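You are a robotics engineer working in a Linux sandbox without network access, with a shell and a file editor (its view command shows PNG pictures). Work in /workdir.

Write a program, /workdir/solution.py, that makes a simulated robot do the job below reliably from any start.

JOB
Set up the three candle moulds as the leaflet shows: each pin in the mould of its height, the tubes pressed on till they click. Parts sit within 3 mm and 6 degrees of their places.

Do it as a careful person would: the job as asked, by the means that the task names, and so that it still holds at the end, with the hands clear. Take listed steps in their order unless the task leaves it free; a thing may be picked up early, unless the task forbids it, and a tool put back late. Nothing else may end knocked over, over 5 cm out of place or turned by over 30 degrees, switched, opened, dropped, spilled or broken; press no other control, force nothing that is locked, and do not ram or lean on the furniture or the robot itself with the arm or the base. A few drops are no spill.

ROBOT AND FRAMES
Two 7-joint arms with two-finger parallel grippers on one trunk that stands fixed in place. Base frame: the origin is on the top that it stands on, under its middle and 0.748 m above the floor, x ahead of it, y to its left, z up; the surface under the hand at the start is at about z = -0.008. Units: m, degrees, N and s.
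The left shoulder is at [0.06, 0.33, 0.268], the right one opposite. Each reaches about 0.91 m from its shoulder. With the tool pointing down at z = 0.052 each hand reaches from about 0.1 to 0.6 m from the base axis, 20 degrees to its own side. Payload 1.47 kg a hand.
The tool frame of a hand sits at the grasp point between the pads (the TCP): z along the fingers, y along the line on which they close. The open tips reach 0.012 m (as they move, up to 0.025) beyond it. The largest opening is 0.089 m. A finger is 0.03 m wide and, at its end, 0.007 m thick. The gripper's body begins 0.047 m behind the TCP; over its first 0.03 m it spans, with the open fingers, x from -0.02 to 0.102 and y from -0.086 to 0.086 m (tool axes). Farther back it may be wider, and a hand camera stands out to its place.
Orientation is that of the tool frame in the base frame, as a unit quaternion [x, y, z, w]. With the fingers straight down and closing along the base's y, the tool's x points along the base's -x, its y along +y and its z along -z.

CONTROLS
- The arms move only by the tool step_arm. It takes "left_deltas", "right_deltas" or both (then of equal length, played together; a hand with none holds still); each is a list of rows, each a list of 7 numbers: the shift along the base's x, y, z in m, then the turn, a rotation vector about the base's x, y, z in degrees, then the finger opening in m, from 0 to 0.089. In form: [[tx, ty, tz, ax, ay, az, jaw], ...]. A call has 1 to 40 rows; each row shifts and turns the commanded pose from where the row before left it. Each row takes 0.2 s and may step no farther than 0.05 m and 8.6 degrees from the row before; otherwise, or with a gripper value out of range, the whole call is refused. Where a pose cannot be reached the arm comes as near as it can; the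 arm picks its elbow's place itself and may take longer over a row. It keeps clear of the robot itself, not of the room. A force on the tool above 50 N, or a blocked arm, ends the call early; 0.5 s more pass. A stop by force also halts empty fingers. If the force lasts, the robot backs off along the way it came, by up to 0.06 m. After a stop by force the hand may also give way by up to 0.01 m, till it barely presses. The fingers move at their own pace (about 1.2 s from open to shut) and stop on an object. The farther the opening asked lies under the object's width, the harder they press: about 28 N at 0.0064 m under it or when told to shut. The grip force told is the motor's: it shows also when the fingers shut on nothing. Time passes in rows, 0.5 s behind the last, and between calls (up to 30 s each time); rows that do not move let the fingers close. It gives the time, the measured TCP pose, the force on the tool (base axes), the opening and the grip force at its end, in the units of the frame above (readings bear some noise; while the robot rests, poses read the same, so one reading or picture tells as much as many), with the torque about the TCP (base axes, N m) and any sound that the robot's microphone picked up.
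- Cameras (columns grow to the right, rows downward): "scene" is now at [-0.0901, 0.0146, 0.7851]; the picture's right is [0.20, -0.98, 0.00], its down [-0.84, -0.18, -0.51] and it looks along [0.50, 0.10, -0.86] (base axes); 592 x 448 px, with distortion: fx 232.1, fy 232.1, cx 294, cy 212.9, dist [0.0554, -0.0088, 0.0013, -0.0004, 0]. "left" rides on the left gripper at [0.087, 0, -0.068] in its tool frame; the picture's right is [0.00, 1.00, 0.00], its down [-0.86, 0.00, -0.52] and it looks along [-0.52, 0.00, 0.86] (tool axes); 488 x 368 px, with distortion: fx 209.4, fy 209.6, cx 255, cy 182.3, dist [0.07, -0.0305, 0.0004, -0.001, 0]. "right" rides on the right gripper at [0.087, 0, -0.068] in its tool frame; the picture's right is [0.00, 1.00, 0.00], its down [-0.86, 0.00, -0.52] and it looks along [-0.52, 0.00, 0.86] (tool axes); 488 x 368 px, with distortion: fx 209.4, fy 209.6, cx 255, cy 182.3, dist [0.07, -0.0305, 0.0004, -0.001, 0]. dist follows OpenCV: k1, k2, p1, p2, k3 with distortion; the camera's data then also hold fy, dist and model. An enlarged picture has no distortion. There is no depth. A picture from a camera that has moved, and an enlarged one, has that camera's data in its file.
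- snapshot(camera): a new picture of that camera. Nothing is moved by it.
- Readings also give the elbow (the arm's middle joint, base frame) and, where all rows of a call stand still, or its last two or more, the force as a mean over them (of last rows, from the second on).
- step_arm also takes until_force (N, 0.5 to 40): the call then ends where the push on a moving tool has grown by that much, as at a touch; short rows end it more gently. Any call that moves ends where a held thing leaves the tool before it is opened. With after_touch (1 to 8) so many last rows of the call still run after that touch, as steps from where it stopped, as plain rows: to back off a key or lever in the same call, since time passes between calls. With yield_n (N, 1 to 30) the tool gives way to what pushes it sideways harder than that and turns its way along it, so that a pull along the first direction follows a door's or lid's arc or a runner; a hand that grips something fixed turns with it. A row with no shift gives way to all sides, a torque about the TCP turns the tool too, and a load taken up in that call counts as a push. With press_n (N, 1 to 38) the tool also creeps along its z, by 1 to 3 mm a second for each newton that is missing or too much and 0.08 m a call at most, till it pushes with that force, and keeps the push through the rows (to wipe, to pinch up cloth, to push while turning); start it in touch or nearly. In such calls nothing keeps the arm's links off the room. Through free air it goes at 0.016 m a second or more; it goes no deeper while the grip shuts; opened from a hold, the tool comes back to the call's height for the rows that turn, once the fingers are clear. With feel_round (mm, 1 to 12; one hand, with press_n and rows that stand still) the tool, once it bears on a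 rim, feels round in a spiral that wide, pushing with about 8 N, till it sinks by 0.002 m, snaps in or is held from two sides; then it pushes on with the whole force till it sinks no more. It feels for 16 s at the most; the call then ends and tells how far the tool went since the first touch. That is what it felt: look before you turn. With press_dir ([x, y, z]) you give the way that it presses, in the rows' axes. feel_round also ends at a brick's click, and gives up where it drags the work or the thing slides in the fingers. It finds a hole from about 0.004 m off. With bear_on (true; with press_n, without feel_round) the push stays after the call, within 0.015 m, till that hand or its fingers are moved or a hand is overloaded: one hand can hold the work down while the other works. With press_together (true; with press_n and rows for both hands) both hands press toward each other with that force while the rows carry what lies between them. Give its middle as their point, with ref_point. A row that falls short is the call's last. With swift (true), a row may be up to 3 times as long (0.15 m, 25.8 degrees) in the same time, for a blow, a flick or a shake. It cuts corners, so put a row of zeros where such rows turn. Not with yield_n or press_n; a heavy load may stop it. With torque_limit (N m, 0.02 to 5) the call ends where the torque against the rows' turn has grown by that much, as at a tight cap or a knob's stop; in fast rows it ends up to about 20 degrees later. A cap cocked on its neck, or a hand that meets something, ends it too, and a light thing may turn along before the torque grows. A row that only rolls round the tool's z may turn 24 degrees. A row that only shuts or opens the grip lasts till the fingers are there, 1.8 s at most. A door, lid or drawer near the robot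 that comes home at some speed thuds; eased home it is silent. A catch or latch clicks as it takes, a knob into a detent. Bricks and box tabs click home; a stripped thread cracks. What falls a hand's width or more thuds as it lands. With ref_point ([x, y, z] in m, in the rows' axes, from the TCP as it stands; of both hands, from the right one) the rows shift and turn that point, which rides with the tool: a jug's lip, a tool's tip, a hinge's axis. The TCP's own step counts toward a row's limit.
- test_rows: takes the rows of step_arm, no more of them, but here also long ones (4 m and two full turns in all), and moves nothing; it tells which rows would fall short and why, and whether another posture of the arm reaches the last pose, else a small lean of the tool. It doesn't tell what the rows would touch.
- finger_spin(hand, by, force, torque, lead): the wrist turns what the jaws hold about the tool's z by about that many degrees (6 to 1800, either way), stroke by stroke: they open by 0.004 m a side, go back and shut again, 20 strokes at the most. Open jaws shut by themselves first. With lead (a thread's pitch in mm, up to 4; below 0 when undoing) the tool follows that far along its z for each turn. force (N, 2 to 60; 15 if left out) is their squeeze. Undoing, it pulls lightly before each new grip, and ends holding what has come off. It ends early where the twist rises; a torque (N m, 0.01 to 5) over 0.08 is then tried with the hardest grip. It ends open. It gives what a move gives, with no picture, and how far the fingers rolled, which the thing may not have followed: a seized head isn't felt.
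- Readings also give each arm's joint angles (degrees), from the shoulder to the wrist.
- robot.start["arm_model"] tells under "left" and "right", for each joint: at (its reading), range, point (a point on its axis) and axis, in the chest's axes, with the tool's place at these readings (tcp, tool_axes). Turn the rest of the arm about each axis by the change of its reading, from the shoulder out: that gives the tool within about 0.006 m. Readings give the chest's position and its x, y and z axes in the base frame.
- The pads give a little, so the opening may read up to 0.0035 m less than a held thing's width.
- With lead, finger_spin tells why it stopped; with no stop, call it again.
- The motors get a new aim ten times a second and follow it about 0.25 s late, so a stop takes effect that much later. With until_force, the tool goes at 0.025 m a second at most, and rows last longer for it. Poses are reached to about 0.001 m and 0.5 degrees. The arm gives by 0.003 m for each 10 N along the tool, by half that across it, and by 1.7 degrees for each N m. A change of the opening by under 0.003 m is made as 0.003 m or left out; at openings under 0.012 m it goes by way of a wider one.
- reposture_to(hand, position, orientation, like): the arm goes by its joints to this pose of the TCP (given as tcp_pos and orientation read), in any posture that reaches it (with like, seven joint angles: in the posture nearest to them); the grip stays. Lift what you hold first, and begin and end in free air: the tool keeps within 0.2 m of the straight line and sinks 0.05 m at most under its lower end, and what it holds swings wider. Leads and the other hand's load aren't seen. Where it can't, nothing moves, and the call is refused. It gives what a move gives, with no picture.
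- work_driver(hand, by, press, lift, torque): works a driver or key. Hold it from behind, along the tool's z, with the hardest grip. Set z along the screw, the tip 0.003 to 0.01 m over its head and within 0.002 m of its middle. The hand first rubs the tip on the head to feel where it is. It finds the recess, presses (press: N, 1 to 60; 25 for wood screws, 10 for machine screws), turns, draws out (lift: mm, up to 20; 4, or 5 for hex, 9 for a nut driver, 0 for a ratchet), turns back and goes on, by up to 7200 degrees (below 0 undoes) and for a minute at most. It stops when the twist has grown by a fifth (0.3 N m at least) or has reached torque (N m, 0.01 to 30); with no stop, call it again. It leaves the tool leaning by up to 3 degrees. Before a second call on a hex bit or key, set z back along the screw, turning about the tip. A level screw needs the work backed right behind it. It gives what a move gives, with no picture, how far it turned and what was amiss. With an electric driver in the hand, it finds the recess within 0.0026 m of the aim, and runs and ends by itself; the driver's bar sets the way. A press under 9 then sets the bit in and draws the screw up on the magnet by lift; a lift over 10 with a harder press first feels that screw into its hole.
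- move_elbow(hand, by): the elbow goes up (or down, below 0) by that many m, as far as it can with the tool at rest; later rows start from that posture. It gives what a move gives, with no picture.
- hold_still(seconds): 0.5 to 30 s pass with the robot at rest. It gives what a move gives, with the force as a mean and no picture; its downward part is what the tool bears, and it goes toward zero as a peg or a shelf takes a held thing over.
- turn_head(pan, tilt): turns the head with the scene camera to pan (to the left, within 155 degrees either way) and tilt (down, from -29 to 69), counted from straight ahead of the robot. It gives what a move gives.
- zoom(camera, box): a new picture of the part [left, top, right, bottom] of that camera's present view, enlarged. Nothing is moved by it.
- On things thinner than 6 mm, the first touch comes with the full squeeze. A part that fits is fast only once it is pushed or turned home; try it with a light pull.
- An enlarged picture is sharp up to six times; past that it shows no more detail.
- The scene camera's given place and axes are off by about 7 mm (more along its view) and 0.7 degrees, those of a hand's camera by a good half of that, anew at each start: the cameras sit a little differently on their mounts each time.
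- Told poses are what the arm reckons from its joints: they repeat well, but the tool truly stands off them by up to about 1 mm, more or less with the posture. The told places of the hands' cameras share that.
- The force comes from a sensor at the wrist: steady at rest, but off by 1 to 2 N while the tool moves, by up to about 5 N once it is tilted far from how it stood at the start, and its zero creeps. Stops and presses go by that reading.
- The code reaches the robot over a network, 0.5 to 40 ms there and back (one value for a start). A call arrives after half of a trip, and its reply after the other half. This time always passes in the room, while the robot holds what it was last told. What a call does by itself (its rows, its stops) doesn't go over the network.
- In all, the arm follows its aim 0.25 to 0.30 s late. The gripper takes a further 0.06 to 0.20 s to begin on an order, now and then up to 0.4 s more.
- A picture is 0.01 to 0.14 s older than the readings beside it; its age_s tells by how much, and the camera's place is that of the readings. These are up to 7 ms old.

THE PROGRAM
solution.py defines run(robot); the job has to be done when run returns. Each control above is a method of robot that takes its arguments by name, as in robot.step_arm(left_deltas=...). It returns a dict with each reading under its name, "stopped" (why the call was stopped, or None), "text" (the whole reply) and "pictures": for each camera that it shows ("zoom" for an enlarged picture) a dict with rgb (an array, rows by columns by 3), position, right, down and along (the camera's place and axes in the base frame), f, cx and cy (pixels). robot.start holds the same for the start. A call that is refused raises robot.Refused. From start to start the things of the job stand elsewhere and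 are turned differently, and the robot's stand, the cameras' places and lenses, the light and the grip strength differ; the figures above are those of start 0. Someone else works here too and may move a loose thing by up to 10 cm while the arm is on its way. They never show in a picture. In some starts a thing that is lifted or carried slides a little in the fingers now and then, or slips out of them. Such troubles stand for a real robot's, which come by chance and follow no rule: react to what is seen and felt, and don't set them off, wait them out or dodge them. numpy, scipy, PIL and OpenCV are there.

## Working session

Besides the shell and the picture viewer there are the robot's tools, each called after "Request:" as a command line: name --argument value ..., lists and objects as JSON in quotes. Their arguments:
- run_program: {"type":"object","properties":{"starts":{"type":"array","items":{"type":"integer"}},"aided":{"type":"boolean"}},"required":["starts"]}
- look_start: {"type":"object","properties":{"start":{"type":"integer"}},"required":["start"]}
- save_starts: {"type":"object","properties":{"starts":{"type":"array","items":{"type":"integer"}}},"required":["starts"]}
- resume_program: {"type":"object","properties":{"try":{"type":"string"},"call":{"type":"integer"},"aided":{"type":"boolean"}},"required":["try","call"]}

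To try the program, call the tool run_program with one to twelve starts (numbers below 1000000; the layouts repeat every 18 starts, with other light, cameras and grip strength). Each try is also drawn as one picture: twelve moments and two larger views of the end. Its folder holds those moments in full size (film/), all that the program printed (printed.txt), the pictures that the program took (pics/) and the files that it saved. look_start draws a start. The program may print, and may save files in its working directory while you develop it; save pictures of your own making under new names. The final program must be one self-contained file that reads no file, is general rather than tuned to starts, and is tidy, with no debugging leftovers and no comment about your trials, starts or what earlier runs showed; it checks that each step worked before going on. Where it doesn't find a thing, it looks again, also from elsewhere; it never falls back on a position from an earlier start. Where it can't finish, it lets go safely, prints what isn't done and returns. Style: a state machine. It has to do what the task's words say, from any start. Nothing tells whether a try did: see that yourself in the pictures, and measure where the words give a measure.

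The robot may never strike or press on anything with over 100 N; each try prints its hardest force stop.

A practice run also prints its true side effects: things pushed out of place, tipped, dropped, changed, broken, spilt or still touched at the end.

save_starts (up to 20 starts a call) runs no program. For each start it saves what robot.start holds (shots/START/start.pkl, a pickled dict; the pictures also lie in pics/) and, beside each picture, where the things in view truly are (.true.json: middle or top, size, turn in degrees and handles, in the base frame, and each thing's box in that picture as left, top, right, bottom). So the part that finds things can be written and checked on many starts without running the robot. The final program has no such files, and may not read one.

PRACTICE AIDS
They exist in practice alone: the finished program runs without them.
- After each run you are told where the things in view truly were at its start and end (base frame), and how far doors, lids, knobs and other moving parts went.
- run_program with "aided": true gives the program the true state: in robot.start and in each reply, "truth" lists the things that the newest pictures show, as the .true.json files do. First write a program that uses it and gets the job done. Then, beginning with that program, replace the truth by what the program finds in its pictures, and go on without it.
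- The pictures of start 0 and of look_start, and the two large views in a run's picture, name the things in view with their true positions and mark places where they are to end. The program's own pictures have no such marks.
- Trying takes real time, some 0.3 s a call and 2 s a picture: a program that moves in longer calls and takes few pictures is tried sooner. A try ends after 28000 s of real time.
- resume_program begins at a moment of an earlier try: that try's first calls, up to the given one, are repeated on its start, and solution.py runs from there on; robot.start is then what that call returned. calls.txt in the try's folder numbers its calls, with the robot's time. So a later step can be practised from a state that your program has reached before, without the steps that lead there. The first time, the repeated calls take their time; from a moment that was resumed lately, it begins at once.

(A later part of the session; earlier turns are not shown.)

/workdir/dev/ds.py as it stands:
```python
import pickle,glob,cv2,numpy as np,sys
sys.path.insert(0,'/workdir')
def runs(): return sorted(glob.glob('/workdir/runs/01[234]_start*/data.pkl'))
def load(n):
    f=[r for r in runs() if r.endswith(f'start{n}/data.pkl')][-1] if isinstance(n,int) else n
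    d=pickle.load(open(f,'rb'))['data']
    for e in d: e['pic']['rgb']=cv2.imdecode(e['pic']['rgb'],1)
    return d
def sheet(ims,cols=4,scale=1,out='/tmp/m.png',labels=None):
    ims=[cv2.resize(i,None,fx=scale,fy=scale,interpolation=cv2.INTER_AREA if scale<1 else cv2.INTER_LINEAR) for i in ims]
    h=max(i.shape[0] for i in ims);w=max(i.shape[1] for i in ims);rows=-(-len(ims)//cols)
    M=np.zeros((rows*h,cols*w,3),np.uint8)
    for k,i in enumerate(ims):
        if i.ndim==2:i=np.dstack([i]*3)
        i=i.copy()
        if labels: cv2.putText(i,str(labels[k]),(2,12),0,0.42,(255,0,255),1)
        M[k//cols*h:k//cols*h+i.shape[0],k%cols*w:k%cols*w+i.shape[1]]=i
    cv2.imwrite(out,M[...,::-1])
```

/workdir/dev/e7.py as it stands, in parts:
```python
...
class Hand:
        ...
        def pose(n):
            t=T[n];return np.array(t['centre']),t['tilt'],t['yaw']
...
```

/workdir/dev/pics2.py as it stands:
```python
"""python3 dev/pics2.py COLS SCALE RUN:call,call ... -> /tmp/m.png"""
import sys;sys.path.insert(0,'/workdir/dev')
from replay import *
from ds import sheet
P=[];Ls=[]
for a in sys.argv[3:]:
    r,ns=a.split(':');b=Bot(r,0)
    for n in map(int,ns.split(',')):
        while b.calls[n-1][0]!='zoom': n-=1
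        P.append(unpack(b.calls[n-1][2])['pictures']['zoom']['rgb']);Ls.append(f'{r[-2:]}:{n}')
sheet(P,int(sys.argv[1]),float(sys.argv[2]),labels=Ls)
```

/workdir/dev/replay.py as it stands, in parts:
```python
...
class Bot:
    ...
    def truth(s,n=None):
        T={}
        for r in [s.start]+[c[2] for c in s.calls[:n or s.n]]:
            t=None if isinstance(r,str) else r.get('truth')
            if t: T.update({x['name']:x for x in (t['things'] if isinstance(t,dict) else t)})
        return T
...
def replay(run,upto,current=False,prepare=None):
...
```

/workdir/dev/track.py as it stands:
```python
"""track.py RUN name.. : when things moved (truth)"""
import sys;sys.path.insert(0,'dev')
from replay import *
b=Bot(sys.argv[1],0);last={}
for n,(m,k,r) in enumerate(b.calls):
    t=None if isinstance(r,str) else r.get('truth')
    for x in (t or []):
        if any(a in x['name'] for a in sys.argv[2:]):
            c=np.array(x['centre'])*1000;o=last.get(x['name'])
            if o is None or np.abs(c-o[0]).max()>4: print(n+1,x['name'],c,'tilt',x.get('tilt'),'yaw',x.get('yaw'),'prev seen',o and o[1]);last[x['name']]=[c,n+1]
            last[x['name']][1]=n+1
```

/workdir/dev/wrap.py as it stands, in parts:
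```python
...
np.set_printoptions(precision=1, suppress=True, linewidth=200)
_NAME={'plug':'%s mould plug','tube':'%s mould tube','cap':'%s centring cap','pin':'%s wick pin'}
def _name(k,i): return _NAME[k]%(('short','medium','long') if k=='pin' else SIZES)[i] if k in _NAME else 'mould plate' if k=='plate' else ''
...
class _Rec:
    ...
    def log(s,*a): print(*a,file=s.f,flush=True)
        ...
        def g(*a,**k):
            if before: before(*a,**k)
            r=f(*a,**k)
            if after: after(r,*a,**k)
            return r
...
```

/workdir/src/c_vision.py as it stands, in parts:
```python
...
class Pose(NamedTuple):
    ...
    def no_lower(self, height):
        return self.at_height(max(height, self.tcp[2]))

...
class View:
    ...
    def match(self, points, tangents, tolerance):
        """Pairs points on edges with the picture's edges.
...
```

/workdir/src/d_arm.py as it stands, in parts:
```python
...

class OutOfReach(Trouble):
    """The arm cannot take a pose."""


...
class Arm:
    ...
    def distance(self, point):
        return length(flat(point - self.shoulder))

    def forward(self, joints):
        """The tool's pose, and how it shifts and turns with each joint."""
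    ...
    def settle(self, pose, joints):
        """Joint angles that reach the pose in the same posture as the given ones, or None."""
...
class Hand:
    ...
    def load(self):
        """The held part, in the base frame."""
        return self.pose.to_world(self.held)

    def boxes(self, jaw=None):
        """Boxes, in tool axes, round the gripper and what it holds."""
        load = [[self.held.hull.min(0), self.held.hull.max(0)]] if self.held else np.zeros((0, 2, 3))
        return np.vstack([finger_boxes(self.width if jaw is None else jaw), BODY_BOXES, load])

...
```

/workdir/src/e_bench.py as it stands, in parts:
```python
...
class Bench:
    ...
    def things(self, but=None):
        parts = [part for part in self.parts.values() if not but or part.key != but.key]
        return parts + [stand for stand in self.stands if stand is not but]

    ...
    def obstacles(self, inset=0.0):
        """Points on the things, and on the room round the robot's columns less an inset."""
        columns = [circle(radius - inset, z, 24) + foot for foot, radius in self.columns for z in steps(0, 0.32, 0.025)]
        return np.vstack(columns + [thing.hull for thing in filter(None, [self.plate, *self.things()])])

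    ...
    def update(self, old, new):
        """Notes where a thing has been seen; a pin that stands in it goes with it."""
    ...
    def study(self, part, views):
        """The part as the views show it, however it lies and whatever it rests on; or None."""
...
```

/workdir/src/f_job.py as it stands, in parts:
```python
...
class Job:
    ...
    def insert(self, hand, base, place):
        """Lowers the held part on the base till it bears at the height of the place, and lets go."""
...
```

```bash
cd /workdir && dev/L 034_start84 387 444 150 | grep -v "grasp cost\| cap "
```

```text
 #387 743.6 r repo [231.3 195.4 127.7] yaw 150 [70 22 2 106 -1 53 -78] F [0.3 -0.3 -0.1] w 49.6/0 
 study medium tube [231.2 195.7 44.7] tilt 0.3 sc 0.80 err [0.2 -0.3 0.7] ttilt 0
== PICK ('tube' 2) t 743.6 cpu 96
 #389 750.3 r repo [346.8 -561.6 331.1] yaw 59 [-130 13 102 100 -11 106 -86] F [-0.8 0.0 0.0] w 49.6/0 
 #390 754.1 l repo [519.3 130.3 154.7] yaw 11 [21 11 2 116 2 54 33] F [0.7 3.0 6.6] w 89.6/0 
 #391 755.5 l step [518.8 129.9 153. ] yaw 11 F [1.0 2.1 3.9] w 62.4/1 
 sight large tube NOT SEEN moved 
PRINT Setback in PICK: the large tube is not where it was.
== LET_GO ('tube' 2) t 755.5 cpu 96
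== FIND ('tube' 2) t 755.5 cpu 96
 #393 757.8 l step [518.3 129.8 152.9] yaw 11 F [-0.1 0.5 -1.2] w 88.8/0 
 #394 759.6 l repo [548.5 189.4 321.5] yaw 73 [16 6 -6 94 13 81 81] F [-0.5 0.1 -0.2] w 88.8/0 
 #396 763.7 l repo [457.6 18.9 321.5] yaw -127 [35 6 9 95 -13 81 -81] F [0.1 -0.2 -0.3] w 88.8/0 
 cand large tube [332.4 182.3 33.3] tilt 94.1 sc 0.32 err [18.4 535.3 15.3] ttilt 90 
 #398 770.4 l repo [278.6 281.7 321.4] yaw 62 [9 -47 -6 140 7 92 68] F [-0.1 0.2 -0.3] w 88.8/0 
 #400 772.6 l repo [308.7 134.4 321.1] yaw -38 [39 -21 0 121 0 92 0] F [-0.1 -0.1 -0.3] w 88.8/0 
 #402 774.8 l repo [158.9 131.5 321.6] yaw -138 [68 -48 5 140 -7 93 -67] F [-0.1 -0.4 -0.3] w 88.8/0 
 #404 782.6 l repo [266. 570.6 321.2] yaw 132 [-52 -30 -5 129 9 83 74] F [-0.3 0.0 -0.3] w 88.8/0 
 #406 785.0 l repo [414.5 546.2 321.4] yaw 32 [-30 -2 -1 102 0 92 0] F [-0.3 0.1 -0.3] w 88.8/0 
 #408 787.3 l repo [364.3 404.5 320.9] yaw -69 [-10 -30 3 130 -10 84 -74] F [-0.2 -0.3 -0.6] w 88.8/0 
 #410 793.0 r step [347.1 -561.1 331. ] yaw 59 F [-0.5 0.1 0.4] w 88.8/0 
 #411 796.2 l repo [348. 561.7 331.3] yaw -59 [-130 12 101 100 -11 106 -86] F [-0.4 0.6 -0.3] w 88.8/0 
 #412 800.2 r repo [378.1 -189. 321.7] yaw -60 [21 -24 -4 125 10 82 76] F [0.4 -0.5 0.0] w 88.8/0 
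 #414 802.6 r repo [405.2 -41.3 322.6] yaw 40 [36 5 4 94 0 93 0] F [0.2 0.0 0.1] w 88.8/0 
 #416 805.0 r repo [255.4 -40.1 322. ] yaw 140 [56 -24 6 125 -10 81 -77] F [0.5 0.0 -0.2] w 88.8/0 
 cand large tube [498.9 -170. 19.1] tilt 91.2 sc 0.30 err [184.9 183. 1.1] ttilt 90 new
 cand large tube [487.1 -233.8 20.6] tilt 89.7 sc 0.27 err [173.1 119.2 2.6] ttilt 90 new
 #418 812.1 r repo [498.1 -170.7 117.5] yaw 140 [20 8 0 127 0 45 -120] F [-1.1 -0.5 0.9] w 89.2/0 
 #420 815.0 r repo [498.8 -169.9 117.7] yaw 40 [26 8 -6 127 1 45 -21] F [0.4 -0.1 -0.1] w 88.8/0 
 study large tube [496.6 -167.4 16.8] tilt 91.0 sc 0.28 err [182.6 185.6 -1.2] ttilt 90
== PICK ('tube' 2) t 815.0 cpu 117
 #422 819.1 r repo [490. -201.3 143.2] yaw -21 [26 2 -10 129 0 48 37] F [0.3 -0.4 -0.5] w 88.8/0 
 #423 820.3 r step [489.8 -201.1 143.2] yaw -21 F [0.1 -0.3 -0.3] w 60.8/0 
 sight large tube NOT SEEN moved 
PRINT Setback in PICK: the large tube is not where it was.
== LET_GO ('tube' 2) t 820.3 cpu 117
== FIND ('tube' 2) t 820.3 cpu 117
 #425 821.6 r step [489.8 -201.1 143.1] yaw -21 F [0.1 -0.3 -0.2] w 88.8/0 
 #426 823.4 r repo [513.5 -264. 322.5] yaw -80 [3 -3 -1 105 12 80 79] F [-0.1 0.0 -0.1] w 88.8/0 
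 #428 825.9 r repo [587.8 -133.7 322.1] yaw 20 [19 33 3 55 -2 105 1] F [0.0 -0.1 0.3] w 88.8/0 
 #430 828.4 r repo [447.4 -83.3 322. ] yaw 121 [31 -3 8 105 -12 80 -80] F [0.5 0.0 -0.3] w 88.8/0 
 cand large tube [314.5 -352.9 17.5] tilt 89.6 sc 0.58 err [0.5 0.1 -0.5] ttilt 90 new
 cand large tube [314.5 -352.9 17.5] tilt 89.6 sc 0.58 err [0.5 0.1 -0.5] ttilt 90 new
 cand large tube [314.3 -352. 18.3] tilt 93.2 sc 0.44 err [0.3 1. 0.3] ttilt 90 new
 cand large tube [315.5 -348.2 22. ] tilt 89.4 sc 0.43 err [1.5 4.8 4. ] ttilt 90 new
 #432 835.3 r repo [314. -353.6 115.8] yaw 81 [-4 -35 -1 168 -1 47 -85] F [0.2 -0.2 -0.3] w 88.8/0 
 #434 838.2 r repo [314. -352.8 115.8] yaw -20 [-5 -35 0 168 0 47 14] F [0.4 -0.2 -0.3] w 88.8/0 
 study large tube [314.4 -352.8 18.6] tilt 89.9 sc 0.76 err [0.4 0.2 0.6] ttilt 90
== PICK ('tube' 2) t 838.2 cpu 124
 #436 842.4 r repo [343. -371. 144.1] yaw 48 [-8 -31 -1 160 0 51 -56] F [0.0 -0.4 -0.5] w 88.8/0 
 #437 843.5 r step [343. -371. 144.] yaw 48 F [0.2 -0.5 -0.5] w 60.8/0 
 sight large tube [314.5 -352.8 18.6] tilt 89.5 sc 0.59 err [0.5 0.2 0.6] ttilt 90 moved [0.1 -0. 0. ]
 #439 846.2 r repo [343.3 -371.1 78.4] yaw -32 [-8 -20 0 164 0 35 24] F [0.3 -0.5 -0.1] w 60.8/0 
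 sight large tube [314.6 -353.1 18.7] tilt 90.4 sc 0.73 err [0.6 -0.1 0.7] ttilt 90 moved [0.2 -0.2 0.1]
 sight large tube [314.6 -352.9 18.7] tilt 90.2 sc 0.68 err [0.6 0.1 0.7] ttilt 90 moved [-0.1 0.1 -0.1]
 #441 850.4 r step? [343.4 -370.8 34.6] yaw -32 F [0.4 -0.5 -0.1] w 60.8/0 
 #442 852.3 r step [343.3 -370.8 34.7] yaw -32 F [0.3 -0.3 0.3] w 44.8/28 
 #443 853.7 r step [343.5 -370.6 64.9] yaw -32 F [0.0 -0.5 -0.7] w 44.8/27 
== HAND_OVER ('tube' 2) t 853.7 cpu 125
 load large tube [314.1 -352.1 48.6] tilt 90.1 sc 0.79 err [0.1 0.9 0.6] ttilt 90 in tool [4.2 -0.2 16.3] [-57.3 0.3]
```

```bash
cd /workdir && python3 dev/pics2.py 3 0.7 034_start84:392,418,420,424 034_start83:266,321
```

```text
(no output)
```

View /tmp/m.png

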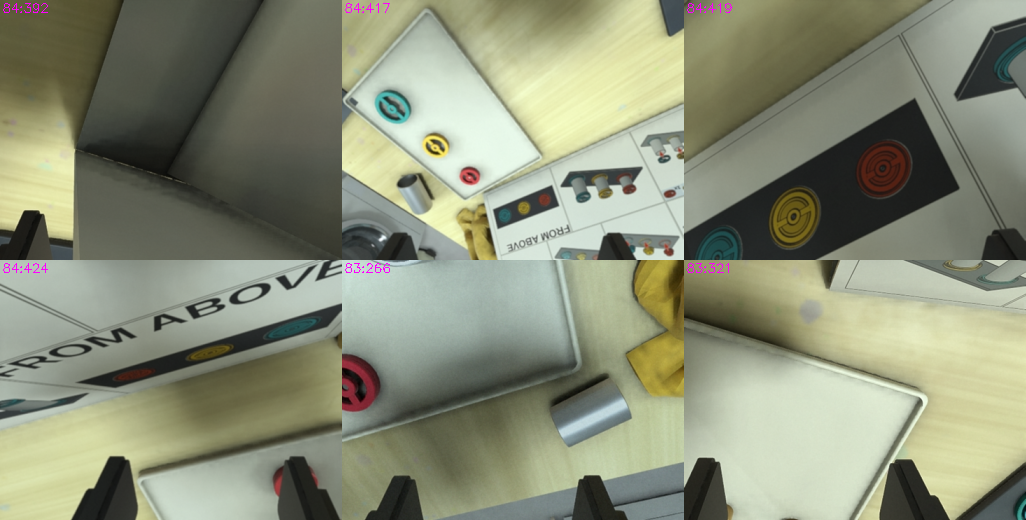

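```bash
cd /workdir; cat > dev/candstat.py <<'E'
import re,glob,sys,numpy as np,collections
D=collections.defaultdict(list)
for f in sorted(sum((glob.glob(f'runs/{a}*/log.txt') for a in sys.argv[1:]),[])):
    for l in open(f):
        if l.startswith('=='): state=l.split()[1]
        m=re.match(r'\s+(cand|study) (\w+) (\w+) \[([^\]]*)\] tilt ([\d.]+) sc ([-\d.]+)(?: err \[([^\]]*)\])?(.*)',l)
        if m and (m[1]=='study' or 'new' in m[8]):
            e=np.linalg.norm(np.array(m[7].split(),float)[:2]) if m[7] else 999
            D[m[1],state,m[3]+('L' if m[3]=='pin' and float(m[5])>30 else ''),'real' if e<12 else 'FALSE'].append(float(m[6]))
for k in sorted(D): v=sorted(D[k]);print(*k,len(v),v[:6] if k[3]=='real' else v[::-1][:6],np.median(v))
E
python3 dev/candstat.py 02[4-9] 03; grep "cand\|study.* pin\|^==.*FIND" runs/034_start83/log.txt | grep "pin" | cut -c1-130| head -24; grep "cand" runs/034_start84/log.txt | head -3 | cut -c1-130
python3 - <<'E'
import json,glob,numpy as np
np.set_printoptions(precision=0,suppress=True,linewidth=200)
for n in range(18):
    T={}
    for f in glob.glob(f'shots/{n}/**/*.true.json',recursive=True)+glob.glob(f'shots/{n+18}/**/*.true.json',recursive=True):
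        t=json.load(open(f));T.update({x['name']:x for x in (t['things'] if isinstance(t,dict) else t)})
    c=lambda x:np.array(x.get('centre') or x.get('middle'))[:2]*1000
    R=np.array([c(x) for k,x in T.items() if 'mould tube' in k or 'cap' in k]);L=np.array([c(x) for k,x in T.items() if 'mould plug' in k or 'pin' in k])
    print(n,c(T['mould plate']),'R',len(R),R.min(0),R.max(0),'L',len(L),L.min(0),L.max(0),'leaf',c(T['leaflet']),T['leaflet']['yaw'],T['leaflet']['size'])
E
```

```text
cand FIND cap FALSE 17 [0.62, 0.62, 0.6, 0.58, 0.57, 0.57] 0.55
cand FIND cap real 5 [0.33, 0.34, 0.35, 0.46, 0.48] 0.35
cand FIND pin FALSE 2 [0.73, 0.27] 0.5
cand FIND pin real 15 [0.32, 0.34, 0.35, 0.36, 0.37, 0.39] 0.63
cand FIND pinL FALSE 56 [0.6, 0.54, 0.53, 0.51, 0.5, 0.5] 0.32
cand FIND pinL real 20 [0.3, 0.38, 0.39, 0.39, 0.4, 0.41] 0.475
cand FIND plug real 22 [0.26, 0.26, 0.26, 0.27, 0.31, 0.32] 0.4
cand FIND tube FALSE 6 [0.3, 0.3, 0.28, 0.27, 0.27, 0.26] 0.275
cand FIND tube real 12 [0.3, 0.42, 0.42, 0.43, 0.44, 0.48] 0.52
cand SURVEY cap real 57 [0.42, 0.52, 0.53, 0.53, 0.54, 0.54] 0.61
cand SURVEY pin real 53 [0.2, 0.26, 0.29, 0.3, 0.31, 0.32] 0.5
cand SURVEY plug real 57 [0.51, 0.52, 0.52, 0.52, 0.52, 0.52] 0.55
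cand SURVEY tube FALSE 1 [0.35] 0.35
cand SURVEY tube real 56 [0.4, 0.4, 0.4, 0.42, 0.43, 0.45] 0.53
study FIND cap FALSE 4 [0.84, 0.84, 0.76, 0.63] 0.8
study FIND cap real 1 [0.8] 0.8
study FIND pinL FALSE 5 [0.53, 0.34, 0.33, 0.33, 0.3] 0.33
study FIND pinL real 6 [0.35, 0.47, 0.62, 0.63, 0.63, 0.63] 0.625
study FIND plug real 7 [0.78, 0.79, 0.8, 0.8, 0.83, 0.83] 0.8
study FIND tube FALSE 1 [0.28] 0.28
study FIND tube real 4 [0.64, 0.73, 0.76, 0.85] 0.745
study VERIFY cap FALSE 1 [0.84] 0.84
study VERIFY cap real 99 [0.76, 0.77, 0.78, 0.78, 0.78, 0.78] 0.84
study VERIFY plug real 60 [0.68, 0.69, 0.7, 0.7, 0.7, 0.7] 0.775
study VERIFY tube real 57 [0.75, 0.76, 0.77, 0.77, 0.78, 0.79] 0.84
    cand small cap [ 280.5 -237.     7.6] tilt 2.8 sc 0.54 err [ 0.5  1.  -1.4] ttilt 0 spinerr -0.6 new
    cand medium cap [ 282.5 -160.7    7.9] tilt 1.8 sc 0.65 err [ 0.5  1.3 -1.1] ttilt 0 spinerr -0.5 new
    cand large cap [284.6 -84.6   8.1] tilt 1.7 sc 0.61 err [ 0.6  1.4 -0.9] ttilt 0 spinerr -0.5 new
    cand small pin [261.1 382.7  34.8] tilt 2.6 sc 0.50 err [ 0.1  0.7 -1.2] ttilt 2 new
    cand medium pin [277.7 524.4  43.1] tilt 0.3 sc 0.62 err [ 0.7  0.4 -0.9] ttilt 0 new
== FIND ('pin', 2) t 310.8 cpu 43
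    cand large pin [431.1 358.9   9.8] tilt 91.1 sc 0.60 err [165.1 -92.1 -41.2] ttilt 3 new
    cand large pin [88.9 -9.7 11. ] tilt 88.5 sc 0.33 err [-177.1 -460.7  -40. ] ttilt 3 new
    cand large pin [89.9 -9.  12. ] tilt 91.1 sc 0.30 err [-176.1 -460.   -39. ] ttilt 3 new
    cand large pin [431.7 363.7   2.5] tilt 90.5 sc 0.29 err [165.7 -87.3 -48.5] ttilt 3 new
    cand large pin [390.9 134.8   5.7] tilt 90.7 sc 0.28 err [ 124.9 -316.2  -45.3] ttilt 3 
    cand large pin [143.6 342.   -0.5] tilt 90.2 sc 0.37 err [-122.4 -109.   -51.5] ttilt 3 new
    cand large pin [249.1 181.2  64.4] tilt 8.0 sc 0.27 err [ -16.9 -269.8   13.4] ttilt 3 new
    cand large pin [ 399.6 -283.1    2.8] tilt 89.0 sc 0.33 err [ 133.6 -734.1  -48.2] ttilt 3 new
    cand large pin [ 219.9 -119.     8.7] tilt 91.4 sc 0.25 err [ -46.1 -570.   -42.3] ttilt 3 new
    study large pin [ 396.7 -275.8   24. ] tilt 102.6 sc 0.33 err [ 130.7 -726.8  -27. ] ttilt 3
== FIND ('pin', 2) t 596.9 cpu 152
    cand large pin [ 268.8 -279.9    2.4] tilt 88.8 sc 0.33 err [   2.8 -731.9  -48.6] ttilt 3 new
    cand large pin [435.9 370.2   2.9] tilt 89.5 sc 0.32 err [169.9 -81.8 -48.1] ttilt 3 new
    cand large pin [428.9 357.9  10.3] tilt 91.5 sc 0.32 err [162.9 -94.1 -40.7] ttilt 3 new
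    cand large pin [391.  135.7   6.1] tilt 91.3 sc 0.30 err [ 125.  -316.3  -44.9] ttilt 3 
    cand large pin [431.3 363.6   3.1] tilt 90.0 sc 0.29 err [165.3 -88.4 -47.9] ttilt 3 new
    cand large pin [390.9 135.3   6.1] tilt 91.1 sc 0.28 err [ 124.9 -316.7  -44.9] ttilt 3 
    study large pin [434.7 388.9  11.7] tilt 78.4 sc 0.33 err [168.7 -63.1 -39.3] ttilt 3
    cand small tube [ 366.1 -145.4   22.6] tilt 3.1 sc 0.43 err [ 1.1 -0.4 -1.4] ttilt 0 new
    cand medium tube [ 188.7 -135.9   30.4] tilt 2.1 sc 0.50 err [ 0.7  0.1 -1.6] ttilt 0 new
    cand large tube [518.1  95.9  23.2] tilt 86.4 sc 0.35 err [204.1 448.9   5.2] ttilt 90 new
0 [340. 156.] R 6 [ 322. -326.] [451. -97.] L 6 [283. 337.] [396. 489.] leaf [613. 183.] -92.0 [0.42, 0.193, 0.265]
1 [258.  38.] R 6 [ 269. -299.] [ 383. -134.] L 5 [290. 282.] [405. 440.] leaf [597. 110.] -93.0 [0.42, 0.193, 0.265]
2 [354.  87.] R 6 [ 294. -338.] [ 472. -155.] L 5 [245. 292.] [366. 442.] leaf [620. 224.] -88.0 [0.42, 0.193, 0.265]
3 [254.  99.] R 6 [ 229. -302.] [ 341. -138.] L 4 [262. 294.] [372. 447.] leaf [564. 143.] -92.0 [0.42, 0.193, 0.265]
4 [312. 196.] R 6 [ 271. -246.] [368. -76.] L 5 [275. 369.] [377. 515.] leaf [585.  88.] -87.0 [0.42, 0.193, 0.265]
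5 [342.  82.] R 6 [ 301. -381.] [ 487. -135.] L 6 [306. 295.] [422. 463.] leaf [626.  84.] -87.0 [0.42, 0.193, 0.265]
6 [286.  50.] R 6 [ 301. -306.] [ 414. -129.] L 4 [254. 309.] [373. 467.] leaf [575.  76.] -93.0 [0.42, 0.193, 0.265]
7 [244.  61.] R 6 [ 279. -363.] [ 393. -188.] L 6 [310. 239.] [416. 392.] leaf [621.  85.] -99.0 [0.42, 0.193, 0.265]
8 [219. 102.] R 6 [ 260. -334.] [406. -96.] L 3 [353. 298.] [367. 452.] leaf [600. 134.] -92.0 [0.42, 0.193, 0.265]
9 [272.  46.] R 6 [ 274. -298.] [ 466. -114.] L 6 [270. 294.] [405. 460.] leaf [608. 206.] -95.0 [0.42, 0.193, 0.265]
10 [243. 164.] R 6 [ 246. -248.] [385. -71.] L 4 [215. 366.] [326. 530.] leaf [547. 258.] -90.0 [0.42, 0.193, 0.265]
11 [254. 184.] R 6 [ 280. -320.] [446. -86.] L 6 [261. 360.] [385. 524.] leaf [594. 194.] -86.0 [0.42, 0.193, 0.265]
12 [232. 196.] R 6 [ 183. -353.] [ 365. -136.] L 3 [354. 333.] [354. 485.] leaf [542.  99.] -93.0 [0.42, 0.193, 0.265]
13 [285. 103.] R 6 [ 320. -352.] [ 416. -110.] L 4 [313. 321.] [420. 484.] leaf [625. 153.] -90.0 [0.42, 0.193, 0.265]
14 [238.  73.] R 6 [ 240. -324.] [348. -97.] L 3 [312. 315.] [328. 467.] leaf [543. 105.] -91.0 [0.42, 0.193, 0.265]
15 [340. 112.] R 6 [ 259. -279.] [ 387. -120.] L 6 [304. 284.] [440. 452.] leaf [609.  58.] -95.0 [0.42, 0.193, 0.265]
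16 [373. 104.] R 6 [ 292. -340.] [ 468. -179.] L 5 [332. 271.] [450. 414.] leaf [642. 114.] -99.0 [0.42, 0.193, 0.265]
17 [227.  76.] R 6 [ 234. -324.] [ 352. -136.] L 3 [347. 273.] [375. 426.] leaf [558.  55.] -91.0 [0.42, 0.193, 0.265]
```

```bash
cd /workdir && cat > /tmp/t6.py <<'E'
import sys;sys.path.insert(0,'dev')
from replay import *
def prep(G):
    orig=G['Job'].swing_over
    def so(self,hand,goal,joints):
        try: return orig(self,hand,goal,joints)
        except G['OutOfReach']:
            arm=hand.arm;b=self.bench;print('FAIL at',hand.robot.n,np.degrees(hand.joints),np.degrees(joints),round(G['heading'](goal.axes[:,0])))
            for height in np.arange(min(hand.pose.tcp[2], goal.tcp[2]), 0.42, 0.025)[::2]:
                ends = arm.settle(hand.pose.no_lower(height), hand.joints), arm.settle(goal.no_lower(height), joints)
                if any(e is None for e in ends): print('  no ik',round(height,3),[e is None for e in ends]);break
                P=[arm.forward(x)[0] for x in np.linspace(*ends,28)];g=np.array([G['gaps'](hand.boxes(),p,b.obstacles(.016)) for p in P]);i,j=np.unravel_index(g.argmin(),g.shape)
                print('  ',round(height,3),'gap %.1f at %d box %d r %.0f'%(g.min()*1000,i,j,arm.distance(P[i].tcp)*1000))
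            raise
    G['Job'].swing_over=so
G,job,bot=replay('034_start83',226,prepare=prep)
E
python3 /tmp/t6.py; dev/L 034_start83 296 304 130 | grep -v "sight\|grasp cost";  dev/L 034_start83 341 347 130 | grep -v "sight\|grasp cost"
```

```text
FAIL at 195 [ 55.9 -22.3  -0.7 135.2 164.8 -61.9 -84.9] [  41.1  -40.8  -26.4  176.4  155.3  -44.  -151.1] -10
   0.076 gap -24.7 at 27 box 10 r 85
   0.126 gap -24.7 at 27 box 10 r 85
   0.176 gap -15.3 at 27 box 8 r 85
   0.226 gap -15.3 at 27 box 8 r 85
  no ik 0.276 [False, True]
FAIL at 195 [ 55.9 -22.3  -0.7 135.2 164.8 -61.9 -84.9] [ 41.1 -40.8 -26.4 176.4 155.3 -44.  -51.1] 90
   0.076 gap -35.3 at 27 box 8 r 85
   0.126 gap -35.3 at 27 box 8 r 85
   0.176 gap -35.3 at 27 box 8 r 85
   0.226 gap -33.7 at 27 box 8 r 85
  no ik 0.276 [False, True]
FAIL at 195 [ 55.9 -22.3  -0.7 135.2 164.8 -61.9 -84.9] [  41.1  -40.8  -26.4  176.4  155.3  -44.  -131.1] 10
   0.076 gap -21.2 at 27 box 10 r 85
   0.126 gap -21.2 at 27 box 10 r 85
   0.176 gap -11.2 at 27 box 8 r 85
   0.226 gap -11.2 at 27 box 8 r 85
  no ik 0.276 [False, True]
FAIL at 195 [ 55.9 -22.3  -0.7 135.2 164.8 -61.9 -84.9] [ 41.1 -40.8 -26.4 176.4 155.3 -44.  -31.1] 110
   0.076 gap -34.8 at 27 box 8 r 85
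   0.126 gap -34.8 at 27 box 8 r 85
   0.176 gap -34.8 at 27 box 8 r 85
   0.226 gap -33.7 at 27 box 8 r 85
  no ik 0.276 [False, True]
FAIL at 225 [ 43.7 -15.5 -49.4 150.3 162.1 -41.6 144.2] [ 101.2  -34.   -36.4  159.2  155.3  -52.1 -139.1] -45
   0.104 gap 0.7 at 13 box 9 r 179
   0.154 gap 0.7 at 13 box 9 r 180
   0.204 gap 0.5 at 13 box 9 r 180
   0.254 gap -0.0 at 13 box 9 r 179
  no ik 0.304 [False, True]
FAIL at 225 [ 43.7 -15.5 -49.4 150.3 162.1 -41.6 144.2] [ 101.1  -33.9  -36.4  159.2  155.3  -52.1 -154.1] -60
   0.104 gap 3.2 at 13 box 9 r 179
   0.154 gap 2.9 at 13 box 9 r 180
   0.204 gap 2.7 at 13 box 9 r 180
   0.254 gap 2.4 at 13 box 9 r 179
  no ik 0.304 [False, True]
FAIL at 225 [ 43.7 -15.5 -49.4 150.3 162.1 -41.6 144.2] [ 101.2  -34.   -36.4  159.2  155.3  -52.1 -124.1] -30
   0.104 gap -2.2 at 14 box 9 r 177
   0.154 gap 0.0 at 14 box 9 r 178
   0.204 gap -0.4 at 14 box 9 r 178
   0.254 gap -1.4 at 14 box 9 r 177
  no ik 0.304 [False, True]
FAIL at 225 [ 43.7 -15.5 -49.4 150.3 162.1 -41.6 144.2] [ 101.2  -34.   -36.5  159.2  155.3  -52.1 -109.1] -15
   0.104 gap -0.7 at 15 box 9 r 175
   0.154 gap -0.5 at 14 box 9 r 178
   0.204 gap -0.7 at 14 box 9 r 178
   0.254 gap -1.3 at 14 box 9 r 177
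  no ik 0.304 [False, True]
Setback in MOUNT: the left hand does not get to [0.2 0.2 0.1].
 #297 712.8 l repo [259.6 381.3 118.7] yaw 15 [54 -24 -54 151 154 -47 -144] F [0.2 0.2 0.2] w 59.9/0 
 pin small pin [260.2 382.1 35.6] tilt 1.0 sc 0.77 err [0.2 0.1 -0.4] ttilt 0
 #299 715.2 l step [259.7 381.2 118.8] yaw 15 F [0.3 0.2 0.3] w 24.1/0 
 #300 719.2 l step? [259.8 382.2 74.3] yaw 15 F [0.3 0.3 0.1] w 24.1/0 
 #301 720.5 l step [259.8 382.2 74.3] yaw 15 F [0.1 0.1 0.2] w 3.9/25 
 #302 721.9 l step [259.9 381.6 104.4] yaw 15 F [0.2 0.2 0.2] w 0.0/23 row 3 (left hand): the held thing left the tool; the comman
 #303 723.9 l hold [259.9 381.6 104.3] yaw 15 F [0.2 0.3 0.1] w 0.0/23 
PRINT Setback in PICK: the small pin slipped out of the left hand.
== LET_GO ('pin' 0) t 723.9 cpu 218
== FIND ('pin' 0) t 723.9 cpu 218
 #304 725.9 l step [259.9 381.6 104.1] yaw 15 F [0.2 0.2 0.2] w 88.8/0 
 pin small pin [259.2 380.4 36.3] tilt 3.7 sc 0.70 err [0.2 0.4 0.3] ttilt 3
 #342 845.0 l step [260.7 382. 119.4] yaw -45 F [0.1 0.3 0.6] w 24.1/0 
 #343 849.0 l step? [260.3 382.2 74.6] yaw -45 F [0.1 0.7 0.5] w 24.1/0 
 #344 850.3 l step [260.4 382.2 74.6] yaw -45 F [0.0 0.4 0.6] w 3.9/26 
 #345 851.8 l step [259.9 382.4 104.6] yaw -45 F [0.1 0.3 0.1] w 0.0/22 row 4 (left hand): the held thing left the tool; the comma
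 #346 853.8 l hold [259.8 382.4 104.5] yaw -45 F [0.1 0.3 0.1] w 0.0/23 
PRINT Setback in PICK: the small pin slipped out of the left hand.
== LET_GO ('pin' 0) t 853.8 cpu 282
== FIND ('pin' 0) t 853.8 cpu 282
 #347 855.8 l step [259.8 382.4 104.4] yaw -45 F [0.1 0.4 0.2] w 88.8/0 
```

```bash
cd /workdir && grep -h -A2 REFUSED runs/02[48]*/log.txt runs/03[04]*/log.txt | cut -c1-230 | head -20; grep -c REFUSED runs/02[48]*/log.txt runs/03[04]*/log.txt | grep -v ":0"; grep -H "study.*pin.*sc 0.[34]" runs/028*/log.txt | cut -c1-160; python3 --version
```

```text
  #183 REFUSED reposture_to [0.248, 0.176, 0.252] [ 55. -22.  -0. 135. 165. -62. -85.] it found no way there; nothing moved
  #184 305.0 l step [329.3  34.5 197. ] yaw 91  F [0.2, 0.1, -2.0]  w 31.6/11  
  #185 REFUSED reposture_to [0.248, 0.176, 0.252] [ 55. -22.  -0. 135. 165. -62. -85.] it found no way there; nothing moved
  #186 305.9 l step [329.8  34.6 222.7] yaw 91  F [0.5, 0.2, -2.5]  w 31.6/11  
  #187 REFUSED reposture_to [0.248, 0.176, 0.252] [ 55. -22.  -0. 135. 165. -62. -85.] it found no way there; nothing moved
  #188 306.7 l step [330.   34.4 247.5] yaw 90  F [-0.2, 0.8, -1.5]  w 31.6/12  
  #189 REFUSED reposture_to [0.248, 0.176, 0.252] [ 55. -22.  -0. 135. 165. -62. -85.] it found no way there; nothing moved
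  #190 307.6 l step [329.5  34.2 273.2] yaw 89  F [-0.1, 0.4, -1.6]  w 31.6/11  
  #191 REFUSED reposture_to [0.248, 0.176, 0.272] [ 56. -23.  -1. 132. 165. -65. -86.] it found no way there; nothing moved
  #192 308.5 l step [329.4  34.4 296.9] yaw 89  F [0.3, 0.3, -2.1]  w 31.6/11  
  #193 REFUSED reposture_to [0.248, 0.176, 0.298] [ 56. -23.  -2. 128. 165. -69. -87.] it found no way there; nothing moved
  #194 309.3 l step [329.5  34.6 322.8] yaw 89  F [0.2, 0.1, -1.9]  w 31.6/11  
  #195 REFUSED reposture_to [0.248, 0.176, 0.322] [ 57. -23.  -2. 124. 165. -74. -88.] it found no way there; nothing moved
  #196 310.2 l step [329.7  34.5 347.3] yaw 90  F [0.3, 0.3, -2.2]  w 31.6/11  
  #197 REFUSED reposture_to [0.248, 0.176, 0.347] [ 58. -23.  -3. 120. 165. -78. -89.] it found no way there; nothing moved
  #198 311.1 l step [330.3  34.8 372.3] yaw 90  F [0.2, 0.4, -2.0]  w 31.6/11  
  #199 REFUSED reposture_to [0.248, 0.176, 0.372] [ 58. -22.  -3. 115. 165. -81. -90.] it found no way there; nothing moved
  #200 311.9 l step [329.4  34.7 398.2] yaw 89  F [0.4, 0.3, -2.2]  w 31.6/11  
  #201 REFUSED reposture_to [0.248, 0.176, 0.397] [ 59. -21.  -4. 110. 165. -85. -91.] it found no way there; nothing moved
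  #202 319.3 l step? [330.2  34.3 299.1] yaw 90  F [0.2, 0.6, -1.8]  w 31.6/11  
runs/024_start76/log.txt:10
runs/028_start79/log.txt:15
runs/028_start80/log.txt:12
runs/030_start83/log.txt:76
runs/030_start84/log.txt:3
runs/030_start90/log.txt:12
runs/030_start93/log.txt:41
runs/028_start79/log.txt:    study medium pin [270.8 149.2  -5. ] tilt 89.1 sc 0.47 err [-1.2 -0.8  2. ] ttilt 90
runs/028_start82/log.txt:    study large pin [222.7 114.3  -0.9] tilt 90.0 sc 0.35 err [ 2.7 -0.7 -3.9] ttilt 90
Python 3.13.15
```

```bash
cd /workdir && grep -B6 -A12 "study.*pin.*sc 0.35" runs/028_start82/log.txt | cut -c1-140 | grep -v "stand\|grasp"; n=$(grep -B1 "study.*pin.*sc 0.35" runs/028_start82/log.txt | head -1 | awk '{print substr($1,2)}'); python3 dev/pics2.py 2 1 028_start82:$((n-2)),$n
```

```text
    cand large pin [116.9  88.2  -4.3] tilt 90.1 sc 0.35 err [-103.1  -26.8   -7.3] ttilt 90 new
    cand large pin [371.4 246.2  -9.6] tilt 88.6 sc 0.33 err [151.4 131.2 -12.6] ttilt 90 new
  #253 558.4 r repo [216.8 117.3  74. ] yaw 167 [ 68  14   2 127  -1  39 -96] F [0.3, -1.3, 0.3]  w 88.8/0  
  #254 zoom r 
  #255 561.2 r repo [216.8 117.6  74.1] yaw 67 [ 71  14   0 127   0  39   3] F [-0.2, -1.1, 0.5]  w 88.8/0  
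  #256 zoom r 
    study large pin [222.7 114.3  -0.9] tilt 90.0 sc 0.35 err [ 2.7 -0.7 -3.9] ttilt 90
== PICK ('pin', 2) t 561.2 cpu 150
  #257 565.4 r repo [ 270.  -539.3  300.2] yaw -90 [-45 -36   0 137   0  79  45] F [0.0, -1.1, 0.6]  w 88.8/0  
  #258 568.2 l repo [234.3  69.5 129.4] yaw 5 [ 54 -22   2 156   1  46  60] F [0.8, 0.4, -0.8]  w 0.0/23  
  #259 569.7 l step [234.7  70.  129.8] yaw 5  F [0.6, 0.1, -0.6]  w 60.4/0  
  #260 zoom l 
    sight large pin [217.6 114.2  -1. ] tilt 90.6 sc 0.59 err [-2.4 -0.8 -4. ] ttilt 90 moved [-5.1 -0.1 -0. ]
  #261 572.6 l repo [229.9  69.9  65.2] yaw -75 [ 56 -12   1 161   0  31 -19] F [0.1, -0.2, -0.6]  w 60.4/0  
  #262 zoom l 
    sight large pin [218.4 118.7  -1.1] tilt 91.1 sc 0.64 err [-1.6  3.7 -4.1] ttilt 90 moved [ 0.7  4.5 -0.2]
    sight large pin [219.4 114.6   2.3] tilt 91.1 sc 0.66 err [-0.6 -0.4 -0.7] ttilt 90 moved [ 1.  -4.1  3.4]
```

View /tmp/m.png

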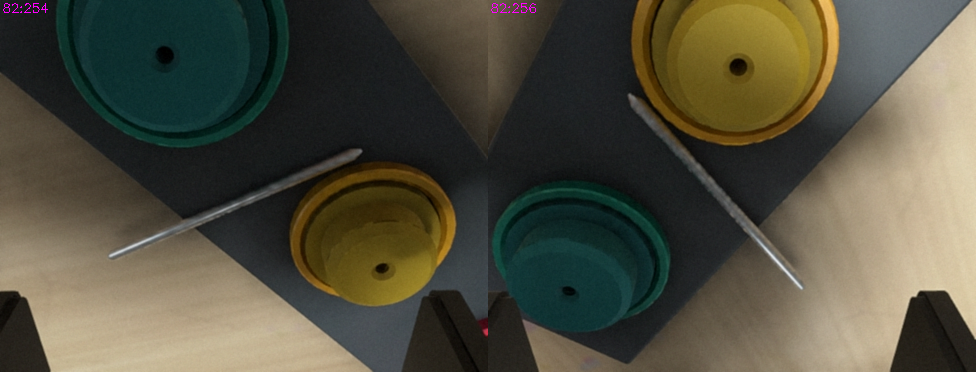

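```bash
cd /workdir && cat > dev/grab_study.py <<'E'
"""collects the inputs of study() for lying pins from runs -> /tmp/pinstudy.pkl"""
import sys;sys.path.insert(0,'dev')
from replay import *
out=[]
for run,upto in (('028_start82',420),('028_start79',480),('028_start81',420),('034_start83',318)):
    def prep(G):
        vi=G['View'].__init__
        def init(s,*a): vi(s,*a);s.args=(a[0],a[1].copy(),tuple(a[2]),a[3])
        G['View'].__init__=init;G['print']=lambda *a:None
        o=G['Bench'].study;ji=G['Job'].__init__
        def jin(s,r): G['BOT']=r;ji(s,r)
        G['Job'].__init__=jin
        def st(b,part,views):
            if part.kind=='pin':
                d=lambda t:(t.kind,t.size,t.foot,t.axes,t.scale)
                out.append(dict(run=run,n=G['BOT'].n,part=d(part),views=[v.args for v in views],things=[d(t) for t in b.things()],table=b.table,truth=G['BOT'].truth()[('short','medium','long')[part.size]+' wick pin']))
            return o(b,part,views)
        G['Bench'].study=st
    replay(run,upto,prepare=prep)
pickle.dump(out,open('dev/pinstudy.pkl','wb'));print(len(out))
E
time python3 dev/grab_study.py
```

```text
Still running in the background as job /tmp/bash_jobs.1000/625cf14a3bc5 (pid 8064).
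```

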